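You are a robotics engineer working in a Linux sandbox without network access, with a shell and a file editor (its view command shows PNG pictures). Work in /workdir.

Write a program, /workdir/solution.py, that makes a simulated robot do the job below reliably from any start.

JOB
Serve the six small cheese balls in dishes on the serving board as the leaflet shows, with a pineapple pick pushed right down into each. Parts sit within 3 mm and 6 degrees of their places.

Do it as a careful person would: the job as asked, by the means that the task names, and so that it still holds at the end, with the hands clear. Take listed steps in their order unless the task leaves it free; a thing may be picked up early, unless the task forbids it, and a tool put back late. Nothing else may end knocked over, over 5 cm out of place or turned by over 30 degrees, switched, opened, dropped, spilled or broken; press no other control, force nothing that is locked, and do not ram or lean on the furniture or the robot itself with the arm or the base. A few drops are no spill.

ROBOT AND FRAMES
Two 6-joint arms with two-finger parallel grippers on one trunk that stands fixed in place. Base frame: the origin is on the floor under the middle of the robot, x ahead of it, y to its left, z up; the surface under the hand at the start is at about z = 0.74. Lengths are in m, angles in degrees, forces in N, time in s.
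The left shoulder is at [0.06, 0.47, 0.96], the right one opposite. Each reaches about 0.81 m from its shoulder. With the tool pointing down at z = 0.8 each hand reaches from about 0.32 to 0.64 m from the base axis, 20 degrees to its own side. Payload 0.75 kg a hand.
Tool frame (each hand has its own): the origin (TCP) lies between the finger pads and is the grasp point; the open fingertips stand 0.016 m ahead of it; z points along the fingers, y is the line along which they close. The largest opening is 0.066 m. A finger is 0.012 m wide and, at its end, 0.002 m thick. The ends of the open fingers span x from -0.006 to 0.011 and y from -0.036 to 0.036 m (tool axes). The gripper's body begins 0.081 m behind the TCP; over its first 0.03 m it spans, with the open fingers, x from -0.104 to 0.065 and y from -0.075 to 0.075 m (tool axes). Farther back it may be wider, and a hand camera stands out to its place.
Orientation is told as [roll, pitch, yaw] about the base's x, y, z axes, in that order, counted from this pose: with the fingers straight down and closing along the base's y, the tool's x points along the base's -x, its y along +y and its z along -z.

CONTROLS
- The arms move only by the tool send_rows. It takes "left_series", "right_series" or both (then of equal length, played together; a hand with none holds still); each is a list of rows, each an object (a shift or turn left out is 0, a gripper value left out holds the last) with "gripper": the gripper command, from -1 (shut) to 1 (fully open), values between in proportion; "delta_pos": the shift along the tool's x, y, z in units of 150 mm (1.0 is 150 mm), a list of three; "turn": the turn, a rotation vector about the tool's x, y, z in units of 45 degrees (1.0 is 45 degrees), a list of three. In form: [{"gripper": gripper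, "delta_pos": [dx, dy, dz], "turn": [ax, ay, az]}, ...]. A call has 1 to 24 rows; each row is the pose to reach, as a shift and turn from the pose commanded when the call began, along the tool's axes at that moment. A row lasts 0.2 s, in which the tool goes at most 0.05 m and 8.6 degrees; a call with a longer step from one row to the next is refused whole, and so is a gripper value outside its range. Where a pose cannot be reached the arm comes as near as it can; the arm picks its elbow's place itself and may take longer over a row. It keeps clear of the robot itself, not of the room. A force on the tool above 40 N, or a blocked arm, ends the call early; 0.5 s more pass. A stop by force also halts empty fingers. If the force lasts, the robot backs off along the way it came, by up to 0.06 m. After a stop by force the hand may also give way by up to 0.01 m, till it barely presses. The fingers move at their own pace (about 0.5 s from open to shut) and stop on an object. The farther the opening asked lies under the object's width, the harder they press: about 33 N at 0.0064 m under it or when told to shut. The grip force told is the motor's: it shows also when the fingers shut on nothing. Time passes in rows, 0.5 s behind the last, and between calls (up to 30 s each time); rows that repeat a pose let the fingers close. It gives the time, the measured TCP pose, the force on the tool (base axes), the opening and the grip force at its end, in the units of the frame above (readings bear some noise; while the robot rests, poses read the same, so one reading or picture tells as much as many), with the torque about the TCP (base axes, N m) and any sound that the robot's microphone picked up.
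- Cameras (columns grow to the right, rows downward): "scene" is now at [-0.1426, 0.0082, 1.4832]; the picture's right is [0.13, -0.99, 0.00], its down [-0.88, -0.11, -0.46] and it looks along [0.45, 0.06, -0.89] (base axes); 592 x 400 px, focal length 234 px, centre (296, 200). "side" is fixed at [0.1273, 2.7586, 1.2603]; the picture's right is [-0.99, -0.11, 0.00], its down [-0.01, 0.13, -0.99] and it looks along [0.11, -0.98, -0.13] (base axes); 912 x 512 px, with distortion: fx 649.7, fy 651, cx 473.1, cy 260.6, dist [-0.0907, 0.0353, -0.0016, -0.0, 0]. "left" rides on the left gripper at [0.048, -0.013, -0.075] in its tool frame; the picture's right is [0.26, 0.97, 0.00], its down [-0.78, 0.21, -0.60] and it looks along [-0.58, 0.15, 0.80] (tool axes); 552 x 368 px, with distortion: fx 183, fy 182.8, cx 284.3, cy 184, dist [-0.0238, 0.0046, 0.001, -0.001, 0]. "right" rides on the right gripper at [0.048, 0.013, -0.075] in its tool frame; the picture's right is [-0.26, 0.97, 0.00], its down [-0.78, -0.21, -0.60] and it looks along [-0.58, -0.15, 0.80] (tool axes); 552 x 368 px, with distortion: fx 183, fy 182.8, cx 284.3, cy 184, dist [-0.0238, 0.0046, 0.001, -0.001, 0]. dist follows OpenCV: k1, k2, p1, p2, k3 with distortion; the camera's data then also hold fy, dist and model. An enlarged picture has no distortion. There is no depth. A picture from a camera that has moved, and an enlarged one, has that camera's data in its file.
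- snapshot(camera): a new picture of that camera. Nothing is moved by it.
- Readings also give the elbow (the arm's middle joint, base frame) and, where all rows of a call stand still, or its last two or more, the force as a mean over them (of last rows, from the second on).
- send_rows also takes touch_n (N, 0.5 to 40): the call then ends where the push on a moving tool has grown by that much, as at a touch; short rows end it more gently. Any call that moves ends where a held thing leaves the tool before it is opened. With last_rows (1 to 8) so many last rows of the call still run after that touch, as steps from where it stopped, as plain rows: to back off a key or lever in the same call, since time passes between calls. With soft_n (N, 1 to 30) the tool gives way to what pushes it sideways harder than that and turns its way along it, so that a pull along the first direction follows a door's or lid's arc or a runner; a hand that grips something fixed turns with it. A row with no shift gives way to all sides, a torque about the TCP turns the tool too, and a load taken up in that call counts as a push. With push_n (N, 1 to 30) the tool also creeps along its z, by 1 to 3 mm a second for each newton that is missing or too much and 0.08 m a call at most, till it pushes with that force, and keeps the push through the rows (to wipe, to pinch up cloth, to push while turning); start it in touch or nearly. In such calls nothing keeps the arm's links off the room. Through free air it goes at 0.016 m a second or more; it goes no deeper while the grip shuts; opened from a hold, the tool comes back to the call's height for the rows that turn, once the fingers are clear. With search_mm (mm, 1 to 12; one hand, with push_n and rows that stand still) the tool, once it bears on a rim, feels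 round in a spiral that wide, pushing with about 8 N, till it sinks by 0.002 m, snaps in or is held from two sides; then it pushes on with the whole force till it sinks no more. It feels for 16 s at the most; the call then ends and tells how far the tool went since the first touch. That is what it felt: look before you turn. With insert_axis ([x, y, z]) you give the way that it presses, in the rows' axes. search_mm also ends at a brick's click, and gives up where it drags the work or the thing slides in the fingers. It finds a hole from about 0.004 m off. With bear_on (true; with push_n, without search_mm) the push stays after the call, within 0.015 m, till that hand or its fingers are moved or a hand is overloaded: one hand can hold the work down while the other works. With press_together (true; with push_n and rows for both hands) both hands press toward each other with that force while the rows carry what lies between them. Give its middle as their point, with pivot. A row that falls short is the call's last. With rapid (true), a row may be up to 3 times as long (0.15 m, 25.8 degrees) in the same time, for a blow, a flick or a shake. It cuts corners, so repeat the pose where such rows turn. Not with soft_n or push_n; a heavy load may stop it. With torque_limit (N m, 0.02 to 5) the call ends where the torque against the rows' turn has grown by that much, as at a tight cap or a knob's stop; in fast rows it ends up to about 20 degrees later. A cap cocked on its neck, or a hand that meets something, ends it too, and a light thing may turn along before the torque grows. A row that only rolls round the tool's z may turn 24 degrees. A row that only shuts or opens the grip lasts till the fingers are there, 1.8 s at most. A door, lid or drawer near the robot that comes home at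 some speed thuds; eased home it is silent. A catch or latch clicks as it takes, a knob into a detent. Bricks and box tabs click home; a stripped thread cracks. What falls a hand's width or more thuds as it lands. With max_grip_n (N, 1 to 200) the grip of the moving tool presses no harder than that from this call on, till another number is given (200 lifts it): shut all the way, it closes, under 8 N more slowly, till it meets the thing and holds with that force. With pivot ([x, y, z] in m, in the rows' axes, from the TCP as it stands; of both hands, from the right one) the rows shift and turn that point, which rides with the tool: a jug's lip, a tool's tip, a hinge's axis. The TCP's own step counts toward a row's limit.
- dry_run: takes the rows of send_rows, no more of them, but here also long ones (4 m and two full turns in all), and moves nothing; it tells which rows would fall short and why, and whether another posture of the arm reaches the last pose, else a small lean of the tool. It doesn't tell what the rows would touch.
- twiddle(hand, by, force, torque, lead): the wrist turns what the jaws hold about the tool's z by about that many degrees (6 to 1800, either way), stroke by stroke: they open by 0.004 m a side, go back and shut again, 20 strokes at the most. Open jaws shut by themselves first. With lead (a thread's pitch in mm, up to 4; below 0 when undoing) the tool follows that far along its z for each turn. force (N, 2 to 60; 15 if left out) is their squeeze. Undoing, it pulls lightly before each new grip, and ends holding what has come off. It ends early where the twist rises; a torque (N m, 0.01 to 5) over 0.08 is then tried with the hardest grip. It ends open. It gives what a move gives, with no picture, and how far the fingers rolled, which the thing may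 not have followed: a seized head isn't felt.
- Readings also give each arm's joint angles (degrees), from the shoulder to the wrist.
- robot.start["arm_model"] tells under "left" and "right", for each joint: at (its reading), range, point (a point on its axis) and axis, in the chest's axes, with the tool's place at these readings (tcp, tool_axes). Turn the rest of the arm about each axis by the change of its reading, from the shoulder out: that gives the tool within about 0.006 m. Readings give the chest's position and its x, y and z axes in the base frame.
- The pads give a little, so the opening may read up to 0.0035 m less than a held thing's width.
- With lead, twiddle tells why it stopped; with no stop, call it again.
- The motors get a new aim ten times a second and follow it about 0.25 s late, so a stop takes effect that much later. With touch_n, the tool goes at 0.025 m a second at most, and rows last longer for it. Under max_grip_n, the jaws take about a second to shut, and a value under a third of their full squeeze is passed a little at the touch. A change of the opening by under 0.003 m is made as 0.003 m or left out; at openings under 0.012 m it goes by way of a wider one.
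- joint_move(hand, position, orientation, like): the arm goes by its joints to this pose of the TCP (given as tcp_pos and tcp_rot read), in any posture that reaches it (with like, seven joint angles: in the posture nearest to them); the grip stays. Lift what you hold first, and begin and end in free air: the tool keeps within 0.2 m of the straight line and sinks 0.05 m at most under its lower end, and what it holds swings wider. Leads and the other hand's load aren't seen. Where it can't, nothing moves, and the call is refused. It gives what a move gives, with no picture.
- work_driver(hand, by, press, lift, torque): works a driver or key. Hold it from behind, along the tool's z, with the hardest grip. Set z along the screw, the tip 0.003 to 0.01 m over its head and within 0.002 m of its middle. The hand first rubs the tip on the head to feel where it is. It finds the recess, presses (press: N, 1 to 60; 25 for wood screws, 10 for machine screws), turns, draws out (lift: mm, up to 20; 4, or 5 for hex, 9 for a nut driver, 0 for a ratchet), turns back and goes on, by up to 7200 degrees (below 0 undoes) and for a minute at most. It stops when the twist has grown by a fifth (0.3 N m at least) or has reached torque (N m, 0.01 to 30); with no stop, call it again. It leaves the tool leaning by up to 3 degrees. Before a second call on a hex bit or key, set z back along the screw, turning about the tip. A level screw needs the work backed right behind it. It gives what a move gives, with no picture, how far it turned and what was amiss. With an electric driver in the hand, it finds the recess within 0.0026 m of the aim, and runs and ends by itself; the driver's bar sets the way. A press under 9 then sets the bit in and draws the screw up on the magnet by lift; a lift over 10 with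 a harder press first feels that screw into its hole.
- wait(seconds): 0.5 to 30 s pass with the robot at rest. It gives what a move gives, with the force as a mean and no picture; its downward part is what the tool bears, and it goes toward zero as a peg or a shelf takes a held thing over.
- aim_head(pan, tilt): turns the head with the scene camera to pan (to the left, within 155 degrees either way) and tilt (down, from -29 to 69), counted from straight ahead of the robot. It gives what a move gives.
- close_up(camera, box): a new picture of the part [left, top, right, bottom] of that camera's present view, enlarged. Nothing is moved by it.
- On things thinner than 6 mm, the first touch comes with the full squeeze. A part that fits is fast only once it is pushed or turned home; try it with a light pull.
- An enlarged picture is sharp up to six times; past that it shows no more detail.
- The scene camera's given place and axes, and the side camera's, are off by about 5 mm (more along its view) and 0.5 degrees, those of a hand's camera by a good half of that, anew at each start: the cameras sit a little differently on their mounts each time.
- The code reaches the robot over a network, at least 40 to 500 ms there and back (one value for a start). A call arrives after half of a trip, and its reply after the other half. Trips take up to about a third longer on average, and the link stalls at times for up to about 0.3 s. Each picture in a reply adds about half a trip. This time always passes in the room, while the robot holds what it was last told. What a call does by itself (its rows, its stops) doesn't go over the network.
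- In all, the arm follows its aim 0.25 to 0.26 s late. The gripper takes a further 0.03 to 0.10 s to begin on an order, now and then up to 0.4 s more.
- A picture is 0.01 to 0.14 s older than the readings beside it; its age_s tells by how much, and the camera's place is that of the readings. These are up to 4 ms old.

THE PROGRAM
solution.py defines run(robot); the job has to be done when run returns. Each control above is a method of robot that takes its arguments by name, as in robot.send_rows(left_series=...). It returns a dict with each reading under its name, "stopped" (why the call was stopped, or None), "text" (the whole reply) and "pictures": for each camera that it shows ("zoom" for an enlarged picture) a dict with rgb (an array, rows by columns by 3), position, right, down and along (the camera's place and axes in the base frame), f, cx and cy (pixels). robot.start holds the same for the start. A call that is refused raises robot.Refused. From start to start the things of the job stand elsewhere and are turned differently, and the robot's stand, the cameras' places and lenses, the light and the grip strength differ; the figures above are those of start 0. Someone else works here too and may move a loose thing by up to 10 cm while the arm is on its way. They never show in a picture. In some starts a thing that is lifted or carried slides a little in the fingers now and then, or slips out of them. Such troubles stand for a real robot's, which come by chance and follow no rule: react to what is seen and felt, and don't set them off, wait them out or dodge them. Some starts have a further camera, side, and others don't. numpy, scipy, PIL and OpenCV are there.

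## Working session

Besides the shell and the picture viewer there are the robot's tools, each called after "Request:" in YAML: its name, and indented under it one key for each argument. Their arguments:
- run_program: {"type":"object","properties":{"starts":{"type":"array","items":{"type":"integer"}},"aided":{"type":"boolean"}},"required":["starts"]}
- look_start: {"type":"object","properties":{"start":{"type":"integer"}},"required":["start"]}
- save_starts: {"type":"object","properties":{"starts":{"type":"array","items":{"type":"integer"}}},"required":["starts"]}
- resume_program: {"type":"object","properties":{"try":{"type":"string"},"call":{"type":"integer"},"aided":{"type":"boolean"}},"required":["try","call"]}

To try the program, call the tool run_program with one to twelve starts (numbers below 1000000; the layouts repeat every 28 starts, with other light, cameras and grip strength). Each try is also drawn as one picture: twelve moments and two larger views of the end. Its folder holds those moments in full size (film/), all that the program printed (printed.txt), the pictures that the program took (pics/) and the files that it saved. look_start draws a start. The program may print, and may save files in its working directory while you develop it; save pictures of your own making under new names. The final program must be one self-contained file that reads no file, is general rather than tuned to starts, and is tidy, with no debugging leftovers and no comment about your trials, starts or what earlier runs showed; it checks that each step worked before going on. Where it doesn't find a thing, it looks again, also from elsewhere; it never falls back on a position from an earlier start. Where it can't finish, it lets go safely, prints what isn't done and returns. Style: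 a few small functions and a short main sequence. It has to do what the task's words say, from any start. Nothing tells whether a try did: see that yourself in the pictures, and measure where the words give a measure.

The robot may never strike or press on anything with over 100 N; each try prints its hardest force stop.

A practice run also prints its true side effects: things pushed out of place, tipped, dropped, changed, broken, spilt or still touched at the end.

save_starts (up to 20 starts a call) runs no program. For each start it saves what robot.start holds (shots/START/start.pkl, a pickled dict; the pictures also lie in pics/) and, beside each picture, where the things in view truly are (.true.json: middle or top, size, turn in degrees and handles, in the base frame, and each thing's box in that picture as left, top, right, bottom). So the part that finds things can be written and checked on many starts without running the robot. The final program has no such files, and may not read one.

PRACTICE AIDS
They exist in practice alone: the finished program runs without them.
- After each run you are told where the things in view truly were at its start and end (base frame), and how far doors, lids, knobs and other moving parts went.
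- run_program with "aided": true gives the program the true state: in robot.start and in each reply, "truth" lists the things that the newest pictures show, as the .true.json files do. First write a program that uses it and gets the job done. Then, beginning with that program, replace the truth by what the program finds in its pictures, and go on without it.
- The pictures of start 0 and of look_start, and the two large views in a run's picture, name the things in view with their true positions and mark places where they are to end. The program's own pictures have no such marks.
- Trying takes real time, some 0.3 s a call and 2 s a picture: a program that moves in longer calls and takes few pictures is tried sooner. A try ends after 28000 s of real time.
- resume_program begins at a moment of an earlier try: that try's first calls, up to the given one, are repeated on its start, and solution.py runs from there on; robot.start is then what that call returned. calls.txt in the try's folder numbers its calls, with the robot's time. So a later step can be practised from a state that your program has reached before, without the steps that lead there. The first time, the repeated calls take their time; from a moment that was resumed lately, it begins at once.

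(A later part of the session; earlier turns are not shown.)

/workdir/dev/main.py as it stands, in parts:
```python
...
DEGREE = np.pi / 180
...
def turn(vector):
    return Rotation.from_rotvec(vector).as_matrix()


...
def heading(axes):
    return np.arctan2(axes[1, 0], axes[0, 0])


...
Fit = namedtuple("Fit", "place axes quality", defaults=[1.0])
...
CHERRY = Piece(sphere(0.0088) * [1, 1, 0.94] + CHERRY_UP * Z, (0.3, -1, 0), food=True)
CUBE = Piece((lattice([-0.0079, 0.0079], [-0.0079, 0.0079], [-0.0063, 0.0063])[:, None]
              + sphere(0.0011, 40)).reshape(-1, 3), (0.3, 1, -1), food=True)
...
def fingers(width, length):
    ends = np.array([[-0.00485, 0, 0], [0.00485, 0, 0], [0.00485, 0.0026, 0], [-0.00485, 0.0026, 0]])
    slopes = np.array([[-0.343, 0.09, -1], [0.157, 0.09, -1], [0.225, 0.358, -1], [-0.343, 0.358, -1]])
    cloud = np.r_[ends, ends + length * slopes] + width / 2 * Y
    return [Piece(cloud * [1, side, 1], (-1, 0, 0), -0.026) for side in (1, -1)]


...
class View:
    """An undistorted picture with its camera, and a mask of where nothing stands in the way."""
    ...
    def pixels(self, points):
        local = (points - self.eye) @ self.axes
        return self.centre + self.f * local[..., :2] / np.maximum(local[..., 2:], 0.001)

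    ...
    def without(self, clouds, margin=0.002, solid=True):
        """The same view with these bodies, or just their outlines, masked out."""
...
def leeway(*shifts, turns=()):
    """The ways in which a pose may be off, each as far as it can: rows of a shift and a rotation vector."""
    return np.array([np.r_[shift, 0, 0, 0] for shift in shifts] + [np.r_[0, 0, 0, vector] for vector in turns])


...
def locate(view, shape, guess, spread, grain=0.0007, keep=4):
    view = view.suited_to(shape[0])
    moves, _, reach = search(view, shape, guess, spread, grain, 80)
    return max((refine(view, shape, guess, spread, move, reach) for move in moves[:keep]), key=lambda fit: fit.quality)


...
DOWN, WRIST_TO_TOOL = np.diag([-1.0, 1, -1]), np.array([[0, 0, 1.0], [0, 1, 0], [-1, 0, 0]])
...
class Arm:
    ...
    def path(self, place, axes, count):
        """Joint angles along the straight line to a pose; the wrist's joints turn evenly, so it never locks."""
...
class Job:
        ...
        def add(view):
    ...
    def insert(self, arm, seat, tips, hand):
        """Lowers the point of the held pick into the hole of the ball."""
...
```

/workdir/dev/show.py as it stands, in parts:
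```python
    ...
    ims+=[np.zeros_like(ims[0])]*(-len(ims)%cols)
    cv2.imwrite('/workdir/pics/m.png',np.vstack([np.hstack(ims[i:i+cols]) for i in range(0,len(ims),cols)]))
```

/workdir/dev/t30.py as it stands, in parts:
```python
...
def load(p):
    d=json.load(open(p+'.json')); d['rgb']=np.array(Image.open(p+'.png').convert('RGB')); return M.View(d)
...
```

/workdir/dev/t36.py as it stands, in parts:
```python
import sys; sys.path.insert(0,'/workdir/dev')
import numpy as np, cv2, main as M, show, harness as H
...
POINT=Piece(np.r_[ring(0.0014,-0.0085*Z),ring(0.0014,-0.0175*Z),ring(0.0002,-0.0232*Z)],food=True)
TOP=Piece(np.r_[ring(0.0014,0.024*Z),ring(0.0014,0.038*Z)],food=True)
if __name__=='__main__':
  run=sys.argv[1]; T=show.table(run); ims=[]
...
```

```bash
cd /workdir; cat > dev/t38.py <<'EOF'
import sys; sys.path.insert(0,'/workdir/dev')
import numpy as np, pickle, copy, time, main as M
from t30 import load
from t36 import POINT,TOP
from main import *
from multiprocessing import Pool
np.set_printoptions(suppress=True,precision=1,linewidth=190)
D=pickle.load(open('/workdir/dev/held.pkl','rb'))
def view_of(d):
    v=load(d['pic']); return v.without([d['place']+q.cloud@d['axes'].T for q in fingers(0.017,0.075)])
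def shade(e):
    def suited_to(self,piece):
        view=copy.copy(self)
        if piece.food:
            view.rgb=(self.rgb+15)*(120/(self.rgb.mean(2,keepdims=True)+15))**e; view.slopes=self.slopes.setdefault(e,{})
        return view
    M.View.suited_to=suited_to
C=lambda t:CHERRY._replace(tint=t)
V={'now':(0.6,[CHERRY,CUBE]),'e1':(1.0,[CHERRY,CUBE]),'t1':(0.6,[C((1,-1,0)),CUBE]),'e1t1':(1.0,[C((1,-1,0)),CUBE]),'e.85t1':(.85,[C((1,-1,0)),CUBE])}
TS=np.arange(-16,17,4)
def profile(d,names):
    v=view_of(d); p=d['place']; x,y,z=d['axes'].T; up=turn(heading(d['axes']@DOWN)*Z); R={}
    for k in names:
        e,shape=V[k]; shade(e)
        R[k]=[locate(v,shape,Fit(p-0.003*z,turn(t*DEGREE*y)@up),leeway(0.006*x,0.0015*y,0.006*z),keep=2) for t in TS]
    return R
def job(a): return profile(D[a[0]],a[1])
def first(i): return not(i and D[i-1]['run']==D[i]['run'] and D[i]['n']-D[i-1]['n']<8)
def report(I,R,names):
    for k in names:
        Q=np.array([[f.quality for f in r[k]] for r in R]); m=Q[:,3:6].max(1)-np.delete(Q,[3,4,5],1).max(1)
        print('%-8s q0 %s margin %s  n<0: %d of %d; best'%(k,np.quantile(Q[:,3:6].max(1),[0,.1,.5])*100,np.quantile(m,[0,.02,.1,.5])*100,(m<0).sum(),len(m)),np.bincount(Q.argmax(1),minlength=9))
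        print('     ',[(D[I[j]]['run'][1:3]+':'+D[I[j]]['run'][9:],D[I[j]]['n'],int(TS[Q[j].argmax()]),int(m[j]*100)) for j in np.argsort(m)[:7]])
if __name__=='__main__':
    names=sys.argv[2:]; I=[i for i in range(len(D)) if first(i) and (D[i]['tilt'] or 0)<3 and D[i]['run'][:3] in('023','028')][::int(sys.argv[1])]
    I+=[i for i,d in enumerate(D) if d['run']=='028_start300' and d['n'] in(695,775) and i not in I]
    t=time.time()
    with Pool(2) as p: R=p.map(job,[(i,names) for i in I],4)
    pickle.dump((I,[{k:[tuple(f) for f in v] for k,v in r.items()} for r in R]),open('/workdir/dev/prof.pkl','wb')); print(len(I),time.time()-t); report(I,R,names)
EOF
OMP_NUM_THREADS=1 timeout 570 python3 dev/t38.py 2 now e1 t1 e1t1
```

```text
77 46.64300847053528
now      q0 [27.1 35.1 56.7] margin [-26.1 -21.5 -13.6   1.9]  n<0: 28 of 77; best [15  6  3  9 25 15  2  2  0]
      [('28:300', 802, -16, -26), ('28:300', 909, -16, -22), ('28:287', 524, -16, -20), ('28:300', 775, -16, -18), ('23:196', 705, -16, -17), ('23:196', 523, -16, -17), ('23:219', 572, -16, -16)]
e1       q0 [28.4 35.4 51.3] margin [-16.  -13.   -6.9   1.7]  n<0: 27 of 77; best [10  4  5 10 18 22  6  2  0]
      [('28:300', 1024, -16, -15), ('28:300', 695, -16, -13), ('28:300', 909, -16, -12), ('28:287', 524, -16, -11), ('23:196', 705, -16, -9), ('28:287', 682, -8, -9), ('28:300', 802, -16, -9)]
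t1       q0 [27.8 39.1 56.3] margin [-13.  -11.   -6.8   2.8]  n<0: 22 of 77; best [ 8  5  5 18 24 13  2  2  0]
      [('28:300', 909, -12, -12), ('28:300', 802, -12, -12), ('28:300', 695, -16, -9), ('28:287', 605, -8, -9), ('28:287', 682, -16, -8), ('28:296', 664, 12, -8), ('23:196', 583, -12, -7)]
e1t1     q0 [26.2 34.7 51.3] margin [-16.7 -12.7  -7.5   1.5]  n<0: 27 of 77; best [ 8  4  5 12 16 22  8  2  0]
      [('28:300', 1024, -16, -16), ('28:300', 695, -16, -13), ('28:287', 682, -8, -12), ('28:300', 909, -12, -10), ('28:287', 524, -16, -10), ('28:300', 802, -16, -8), ('28:287', 605, -8, -8)]
```

```bash
cd /workdir; cat > dev/t39.py <<'EOF'
import sys; sys.path.insert(0,'/workdir/dev')
from t38 import *
import cv2
def classes(rgb):
    r,g,b=np.moveaxis(np.log(cv2.GaussianBlur(rgb,(0,0),0.7)+6),-1,0)
    red=np.clip((r-g-0.55)/0.4,0,1); yellow=np.clip((g-b-0.55)/0.4,0,1)*(1-red)*np.clip((r-g+0.15)/0.1,0,1)
    return np.dstack([red,yellow,0*red])*200+30
if __name__=='__main__':
    seen=set(); ims=[]
    for i,d in enumerate(D):
        if d['run'][:3] in('023','028') and d['run'] not in seen and first(i) and (i+1==len(D) or D[i+1]['run']!=d['run']):
            seen.add(d['run']); v=view_of(d); u=v.pixels(d['place']+0.004*Z).astype(int); cut=lambda a:cv2.getRectSubPix(a.astype(np.uint8),(110,190),(float(u[0]),float(u[1])))
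            ims.append(np.hstack([cut(v.rgb*(0.7+0.3*v.clear[...,None])+20*(1-v.clear[...,None])),cut(classes(v.rgb))]))
    ims+=[0*ims[0]]*(-len(ims)%6)
    cv2.imwrite('/workdir/pics/m.png',np.vstack([np.hstack(ims[i:i+6]) for i in range(0,len(ims),6)])[...,::-1])
EOF
python3 dev/t39.py
```

```text
(no output)
```

View /workdir/pics/m.png

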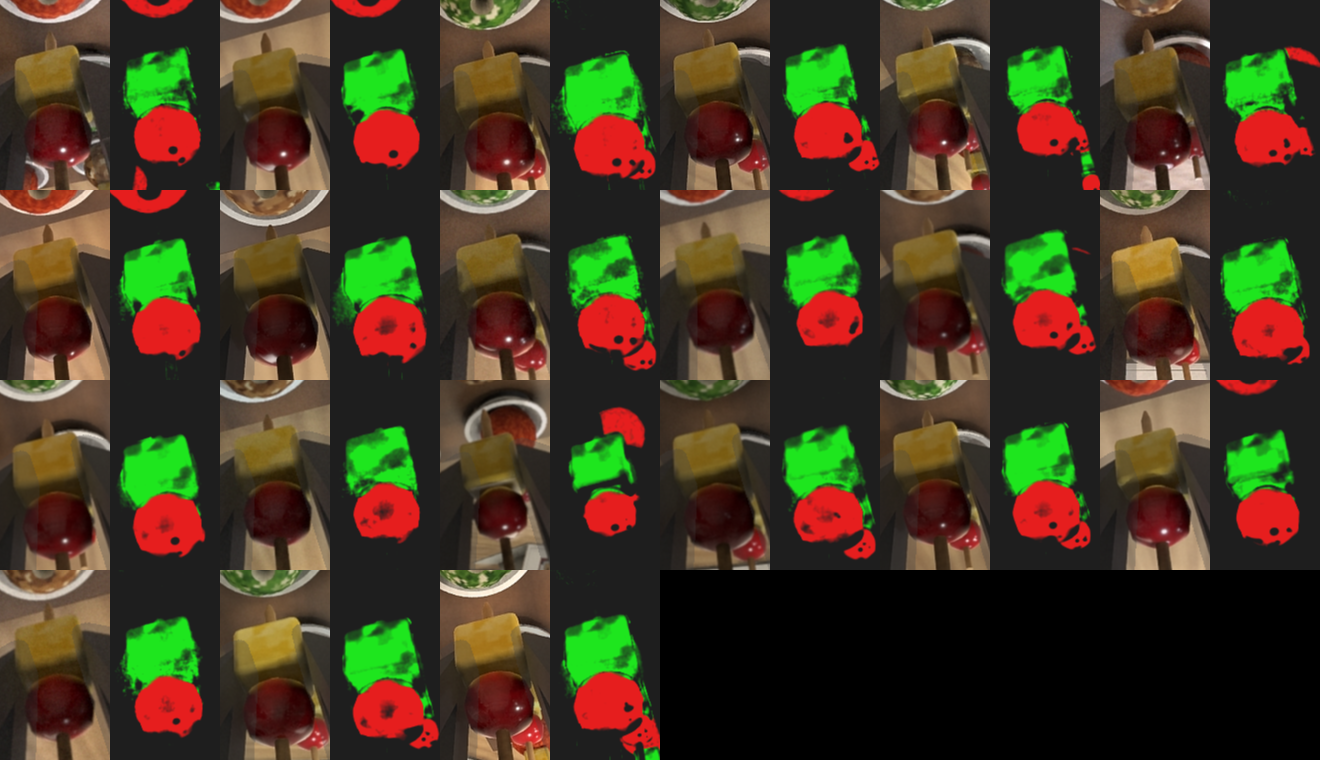

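```bash
cd /workdir; ls; ls runs | tail -15; wc -l dev/main.py; cmp dev/main.py solution.py && echo same; sed -n 1,330p dev/main.py
```

```text
dev
pics
runs
shots
solution.py
start0
027_start5
027_start8
027_start9
028_start281
028_start283
028_start284
028_start287
028_start288
028_start290
028_start291
028_start292
028_start294
028_start296
028_start297
028_start300
1359 dev/main.py
same
"""Serves six cheese balls in dishes on the board and pushes a pineapple pick into each.

Everything is found by fitting known outlines to the edges in a picture. The head camera tells roughly where
things are; the hand cameras, calibrated on the board, measure each part, its seat and the result from close by.
Lengths are in metres and angles in radians; a hand's place is the point between the ends of its fingers.
"""
import copy
from collections import Counter, namedtuple
from contextlib import suppress

import cv2
import numpy as np
from scipy.optimize import least_squares
from scipy.spatial.transform import Rotation
from scipy.stats import qmc

X, Y, Z = LEVEL = np.eye(3)
DEGREE = np.pi / 180
FALLEN = 18 * DEGREE  # the tilt from which a part no longer stands
norm = np.linalg.norm


class Trouble(Exception):
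    """A step did not work; it is tried again after a fresh look."""


# ---------------------------------------------------------------- geometry

def turn(vector):
    return Rotation.from_rotvec(vector).as_matrix()


def turn_of(matrix):
    return Rotation.from_matrix(matrix).as_rotvec()


def euler(order, *angles):
    return Rotation.from_euler(order, np.stack(np.broadcast_arrays(*angles), -1)).as_matrix()


def heading(axes):
    return np.arctan2(axes[1, 0], axes[0, 0])


def tilt(axes):
    return np.arccos(np.clip(axes[2, 2], -1, 1))


def tipping(up, most=np.pi):
    """The shortest turn that takes the vertical toward this direction, by at most that angle."""
    hinge = np.cross(Z, up)
    sine = norm(hinge, axis=-1, keepdims=True)
    return turn(hinge / (sine + 1e-12) * np.minimum(np.arctan2(sine, up[..., 2:]), most))


def twist(axes, others):
    """The smallest turn about the vertical that makes these axes square with the others."""
    return (heading(others) - heading(axes) + np.pi / 4) % (np.pi / 2) - np.pi / 4


def fall(axes, least=FALLEN):
    """The turn by which these axes have tipped over; none if it is less than that."""
    return tipping(axes[:, 2]) if tilt(axes) > least else LEVEL


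def lattice(*values):
    return np.stack(np.meshgrid(*values, indexing="ij"), -1).reshape(-1, len(values)).astype(float)


def ring(radius, centre):
    angle = np.linspace(0, 2 * np.pi, 72, endpoint=False)
    return centre + radius * np.c_[np.cos(angle), np.sin(angle), 0 * angle]


def sphere(radius, count=900):
    height, angle = np.linspace(-1, 1, count), 2.39996 * np.arange(count)
    wide = np.sqrt(1 - height**2)
    return radius * np.c_[wide * np.cos(angle), wide * np.sin(angle), height]


# ---------------------------------------------------------------- the things

# A convex cloud of points; the colour direction in which its inside exceeds its surround; the height from which
# its outline counts; whether it is food, which stands out by its hue and hides the food behind it.
Piece = namedtuple("Piece", "cloud tint above food", defaults=[(0, 0, 0), -1.0, False])
Fit = namedtuple("Fit", "place axes quality", defaults=[1.0])

TABLE, BOARD_TOP = 0.740, 0.758
SEATS = lattice([-0.078, 0, 0.078], [-0.038, 0.038], [0])
RECESS = Piece(ring(0.0213, 0))
EDGE = -0.0009 * Z  # the board's edges are rounded
SLAB = Piece(np.r_[lattice(np.linspace(-0.125, 0.125, 26), [-0.08, 0.08], [0]),
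                   lattice([-0.125, 0.125], np.linspace(-0.08, 0.08, 17), [0])] + EDGE)
HANDLE = Piece(np.r_[lattice([0.125], [-0.0175, 0.0175], [0]), ring(0.0175, 0.1675 * X)] + EDGE)
LEAFLET = Piece(lattice([0], [-0.21, 0.21], [0, 0.305]) @ turn(20 * DEGREE * Y).T, (0, 0, 1))
RIM = Piece(np.r_[ring(0.0278, 0), ring(0.0278, -0.0012 * Z)], (0, 0, 1))
BOWL = Piece(np.r_[RIM.cloud, ring(0.019, -0.0168 * Z), ring(0.0178, -0.018 * Z)], RIM.tint)
FLOOR, NESTED = Piece(ring(0.0135, -0.01 * Z)), 0.012 * Z  # inside a dish; how much higher one sits in another
COAT, HOLE = Piece(sphere(0.0185), above=-0.01, food=True), Piece(ring(0.0043, 0.0175 * Z), (0, 0, 1))
CHERRY_UP = 0.0167
CHERRY = Piece(sphere(0.0088) * [1, 1, 0.94] + CHERRY_UP * Z, (0.3, -1, 0), food=True)
CUBE = Piece((lattice([-0.0079, 0.0079], [-0.0079, 0.0079], [-0.0063, 0.0063])[:, None]
              + sphere(0.0011, 40)).reshape(-1, 3), (0.3, 1, -1), food=True)

# loose, seated: the height of a part's middle (of a dish: its rim; of a pick: its cube) where it is kept and where it
# belongs. foot, top: its extent below and above that. bite: how far the fingers reach past it. entry: a height over
# the seat at which the part is still free. travel: the fingertips' height on the way.
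Kind = namedtuple("Kind", "layer shape width opening release squeeze bite loose seated foot top entry travel")
DISH = Kind(0, [RIM], width=0.055, opening=0.066, release=0.066, squeeze=8, bite=0.009,
            loose=0.758, seated=0.769, foot=0.018, top=0.0, entry=0.012, travel=0.805)
BALL = Kind(1, [COAT, HOLE], width=0.037, opening=0.048, release=0.041, squeeze=4, bite=0.003,
            loose=0.761, seated=0.774, foot=0.015, top=0.018, entry=0.008, travel=0.825)
PICK = Kind(2, [CHERRY, CUBE], width=0.018, opening=0.034, release=0.034, squeeze=15, bite=0.003,
            loose=0.768, seated=0.7985, foot=0.023, top=0.038, entry=0.022, travel=0.875)
RIM_UP, CUBE_UP = DISH.seated - BOARD_TOP, 0.0242  # over the board; over the middle of the ball
SPIKED = PICK._replace(shape=[CHERRY, CUBE, Piece(COAT.cloud - CUBE_UP * Z, above=-0.034, food=True)], seated=0.7992)
LAYERS = [DISH, BALL, PICK]
STEPS = [("dish", DISH, range(6)), ("pecan ball", BALL, (0, 3)), ("chive ball", BALL, (2, 5)),
         ("paprika ball", BALL, (1, 4)), ("pick", PICK, range(6))]
Part = namedtuple("Part", "name kind place axes quality", defaults=[1.0])


def board_shape(dished=(), dishes=SEATS):
    """The board with its empty recesses and with the rims of the dishes on the other seats."""
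    seats = [Piece(RIM.cloud + dishes[k] + RIM_UP * Z, RIM.tint) if k in dished else Piece(RECESS.cloud + seat)
             for k, seat in enumerate(SEATS)]
    return [SLAB, HANDLE] + seats


def about_face(fit):
    return fit._replace(axes=fit.axes * [-1, -1, 1])


def body(kind, place, axes=LEVEL):
    """Points round all of a part."""
    base = ring(kind.width / 4, -0.7 * kind.foot * Z)
    return place + np.vstack([piece.cloud for piece in kind.shape] + [base]) @ axes.T


def home_of(kind, stack):
    """Where a part belongs on a measured stack: between the middles of the recess and the dish."""
    base = stack[0].place[2] - BOARD_TOP if kind is DISH else stack[1].place[2] - DISH.seated
    return np.r_[np.mean([fit.place[:2] for fit in stack[:2]], axis=0), base + kind.seated]


def fingers(width, length):
    ends = np.array([[-0.00485, 0, 0], [0.00485, 0, 0], [0.00485, 0.0026, 0], [-0.00485, 0.0026, 0]])
    slopes = np.array([[-0.343, 0.09, -1], [0.157, 0.09, -1], [0.225, 0.358, -1], [-0.343, 0.358, -1]])
    cloud = np.r_[ends, ends + length * slopes] + width / 2 * Y
    return [Piece(cloud * [1, side, 1], (-1, 0, 0), -0.026) for side in (1, -1)]


# ---------------------------------------------------------------- seeing

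SCATTER = 2 * qmc.Halton(8, scramble=False).random(12000) - 1
FAINT = 0.02


class View:
    """An undistorted picture with its camera, and a mask of where nothing stands in the way."""

    def __init__(self, picture):
        self.rgb = picture["rgb"].astype(np.float32)
        self.eye = np.array(picture["position"])
        self.axes = np.array([picture[key] for key in ("right", "down", "along")]).T
        self.f, self.centre = picture["f"], np.array([picture["cx"], picture["cy"]]) - 0.5
        self.clear = np.zeros(self.rgb.shape[:2], np.float32)
        self.clear[3:-3, 3:-3] = 1
        self.slopes = {}

    def depth(self, points):
        return (points - self.eye) @ self.axes[:, 2]

    def pixels(self, points):
        local = (points - self.eye) @ self.axes
        return self.centre + self.f * local[..., :2] / np.maximum(local[..., 2:], 0.001)

    def at_height(self, point, height):
        """The point at that height which shows where this one does."""
        return self.eye + (point - self.eye) * (height - self.eye[2]) / (point[2] - self.eye[2])

    def box(self, points):
        """The part of the picture, in its own proportions, that holds these points."""
        pixels, size = self.pixels(points), np.array(self.rgb.shape[1::-1])
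        half = size / 2 * np.clip((np.ptp(pixels, axis=0) / size).max(), 0.2, 1)
        middle = np.clip((pixels.min(0) + pixels.max(0)) / 2, half, size - half)
        return np.r_[middle - half, middle + half].tolist()

    def hull(self, points):
        points = points[self.depth(points) > 0.005]
        if len(points) < 3:
            return points
        return points[cv2.convexHull(self.pixels(points).astype(np.float32), returnPoints=False)[:, 0]]

    def without(self, clouds, margin=0.002, solid=True):
        """The same view with these bodies, or just their outlines, masked out."""
        view = copy.copy(self)
        view.clear = self.clear.copy()
        for corners in map(self.hull, clouds):
            if len(corners) > 2:
                polygon = self.pixels(corners).astype(np.int32)
                if solid:
                    cv2.fillConvexPoly(view.clear, polygon, 0)
                cv2.polylines(view.clear, [polygon], True, 0, int(2 * margin * self.f / self.depth(corners).max()) + 1)
        return view

    def suited_to(self, piece):
        """For food, the same view with much of light and shade taken out."""
        view = copy.copy(self)
        if piece.food:
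            view.rgb = (self.rgb + 15) * (120 / (self.rgb.mean(2, keepdims=True) + 15))**0.6
            view.slopes = self.slopes.setdefault("unshaded", {})
        return view

    def trace(self, shape, place, axes, count):
        """About count points along the shape's outlines, with their tangents and tints."""
        loops = [(self.hull(place + piece.cloud @ axes.T), piece) for piece in shape]
        loops = [(np.r_[loop, loop[:1]], piece) for loop, piece in loops if len(loop) > 2]
        runs = [np.r_[0, norm(np.diff(loop, axis=0), axis=1).cumsum()] for loop, _ in loops]
        if not runs:
            raise Trouble("the camera looks elsewhere")
        spacing, rows = sum(run[-1] for run in runs) / count, []
        ranges = [norm(place + axes @ piece.cloud.mean(0) - self.eye) for _, piece in loops]
        for (loop, piece), run, far in zip(loops, runs, ranges):
            marks = np.linspace(0, run[-1], 2 * max(int(run[-1] / spacing), 8) + 1)
            points = np.array([np.interp(marks, run, values) for values in loop.T]).T
            middles, tangents = points[1::2], 0.05 * np.diff(points[::2], axis=0)
            row = np.c_[middles, tangents, np.tile(piece.tint, (len(middles), 1))]
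            shown = (middles - place) @ axes[:, 2] > piece.above
            for (other, cover), near in zip(loops, ranges):
                if piece.food and cover.food and near < far:
                    front = self.pixels(other).astype(np.float32)
                    shown &= [cv2.pointPolygonTest(front, pixel, False) < 0 for pixel in self.pixels(middles).tolist()]
            rows.append(row[shown])
        return np.split(np.vstack(rows), 3, axis=1)

    def normals(self, points, tangents):
        pixels = self.pixels(points)
        ahead = self.pixels(points + tangents) - pixels
        return pixels, ahead[..., ::-1] * [1, -1] / (norm(ahead, axis=-1, keepdims=True) + 1e-9)

    def contrast(self, pixels, normals, tints, blur):
        """The squared colour slope across an outline (none if it runs against the tint) and along it."""
        if blur not in self.slopes:
            soft = cv2.GaussianBlur(self.rgb, (0, 0), blur)
            scale = blur / 8 / (cv2.GaussianBlur(self.rgb.mean(2), (0, 0), 3 * blur + 3) + 15)[..., None]
            self.slopes[blur] = [cv2.Sobel(soft, cv2.CV_32F, *order) * scale for order in ((1, 0), (0, 1))]
        right, down = (sample(slope, pixels) for slope in self.slopes[blur])
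        nx, ny = np.split(normals.astype(np.float32), 2, axis=-1)
        across, along = right * nx + down * ny, right * ny - down * nx
        return (across**2).sum(-1) * ((across * tints).sum(-1) <= 0), (along**2).sum(-1)

    def support(self, points, tangents, tints, blur):
        """How well the picture's edges follow an outline: about 1 if fully, about 0 by chance."""
        pixels, normals = self.normals(points, tangents)
        across, along = self.contrast(pixels, normals, tints, blur)
        seen = sample(self.clear, pixels)
        votes = seen * (across - along) / (across + along + FAINT**2)
        return votes.sum(-1) / (0.8 * seen.sum(-1) + 0.2 * seen.shape[-1])


def sample(image, pixels):
    at = pixels.astype(np.float32).reshape(-1, pixels.shape[-2], 2)
    return cv2.remap(image, at, None, cv2.INTER_LINEAR).reshape(pixels.shape[:-1] + image.shape[2:])


def leeway(*shifts, turns=()):
    """The ways in which a pose may be off, each as far as it can: rows of a shift and a rotation vector."""
    return np.array([np.r_[shift, 0, 0, 0] for shift in shifts] + [np.r_[0, 0, 0, vector] for vector in turns])


def swings(lever, vectors):
    """The leeway of turning about a point from which the lever leads to the pose."""
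    return np.array([np.r_[np.cross(vector, lever), vector] for vector in vectors])


def sway(view, points, middle, spread):
    """How far each way of the spread moves the points in the picture."""
    moved = points + 1e-3 * (spread[:, None, :3] + np.cross(spread[:, None, 3:], points - middle))
    return 1e3 * (view.pixels(moved) - view.pixels(points))


def search(view, shape, guess, spread, grain, count):
    """Moves scattered round the guess, about a grain apart, with their scores: the best first."""
    points, tangents, tints = view.trace(shape, guess.place, guess.axes, count)
    scale = view.f / max(norm(guess.place - view.eye), view.depth(guess.place))
    extents = np.median(norm(sway(view, points, guess.place, spread), axis=-1), axis=1) / (grain * scale)
    tries = int(np.prod(np.maximum(2 * extents, 1))) + 30
    moves = np.r_[np.zeros((1, 6)), SCATTER[:tries, np.argsort(np.argsort(-extents))] @ spread]
    places, turns = guess.place + moves[:, :3], turn(moves[:, 3:])
    back = turns.transpose(0, 2, 1)
    scores = view.support((points - guess.place) @ back + places[:, None], tangents @ back, tints,
                          max(round(1.2 * grain * scale) / 2, 1.0))
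    order = np.argsort(-scores)
    return moves[order], scores[order], max(1.5 * grain * scale, 3)


def refine(view, shape, guess, spread, move, reach):
    """Draws the moved outline onto the nearest edges, in ever narrower windows."""
    weights = np.linalg.lstsq(spread.T, move, rcond=None)[0]
    for window in np.geomspace(reach, 1.5, 6):
        place = guess.place + move[:3]
        points, tangents, tints = view.trace(shape, place, turn(move[3:]) @ guess.axes, 100 + 30 * len(shape))
        pixels, normals = view.normals(points, tangents)
        offsets = np.linspace(-2 * window, 2 * window, 25)
        across, along = view.contrast(pixels[:, None] + offsets[:, None] * normals[:, None], normals[:, None],
                                      tints[:, None], 1.0)
        edge = np.maximum(across - along, 0)
        peak = (edge * np.exp(-(offsets / window)**2)).argmax(1)
        near = edge * np.exp(-0.5 * (offsets - offsets[peak, None])**2)
        misses = near @ offsets / (near.sum(1) + 1e-12)
        trust = sample(view.clear, pixels) * near.max(1) / (near.max(1) + FAINT**2)
        slopes = (sway(view, points, place, spread) * normals).sum(-1)
        change = np.zeros(len(spread))
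        for _ in range(4):
            weighted = slopes * trust / (1 + (2.5 * (misses - change @ slopes) / window)**2)**2
            change = np.linalg.solve(weighted @ slopes.T + 16 * np.eye(len(spread)), weighted @ misses - 16 * weights)
        weights = weights + change
        move = weights @ spread
    place, axes = guess.place + move[:3], turn(move[3:]) @ guess.axes
    return Fit(place, axes, view.support(*view.trace(shape, place, axes, 200), 1.0))


def locate(view, shape, guess, spread, grain=0.0007, keep=4):
    view = view.suited_to(shape[0])
    moves, _, reach = search(view, shape, guess, spread, grain, 80)
    return max((refine(view, shape, guess, spread, move, reach) for move in moves[:keep]), key=lambda fit: fit.quality)


def locate_turned(view, shape, guess, shifts, turns):
```

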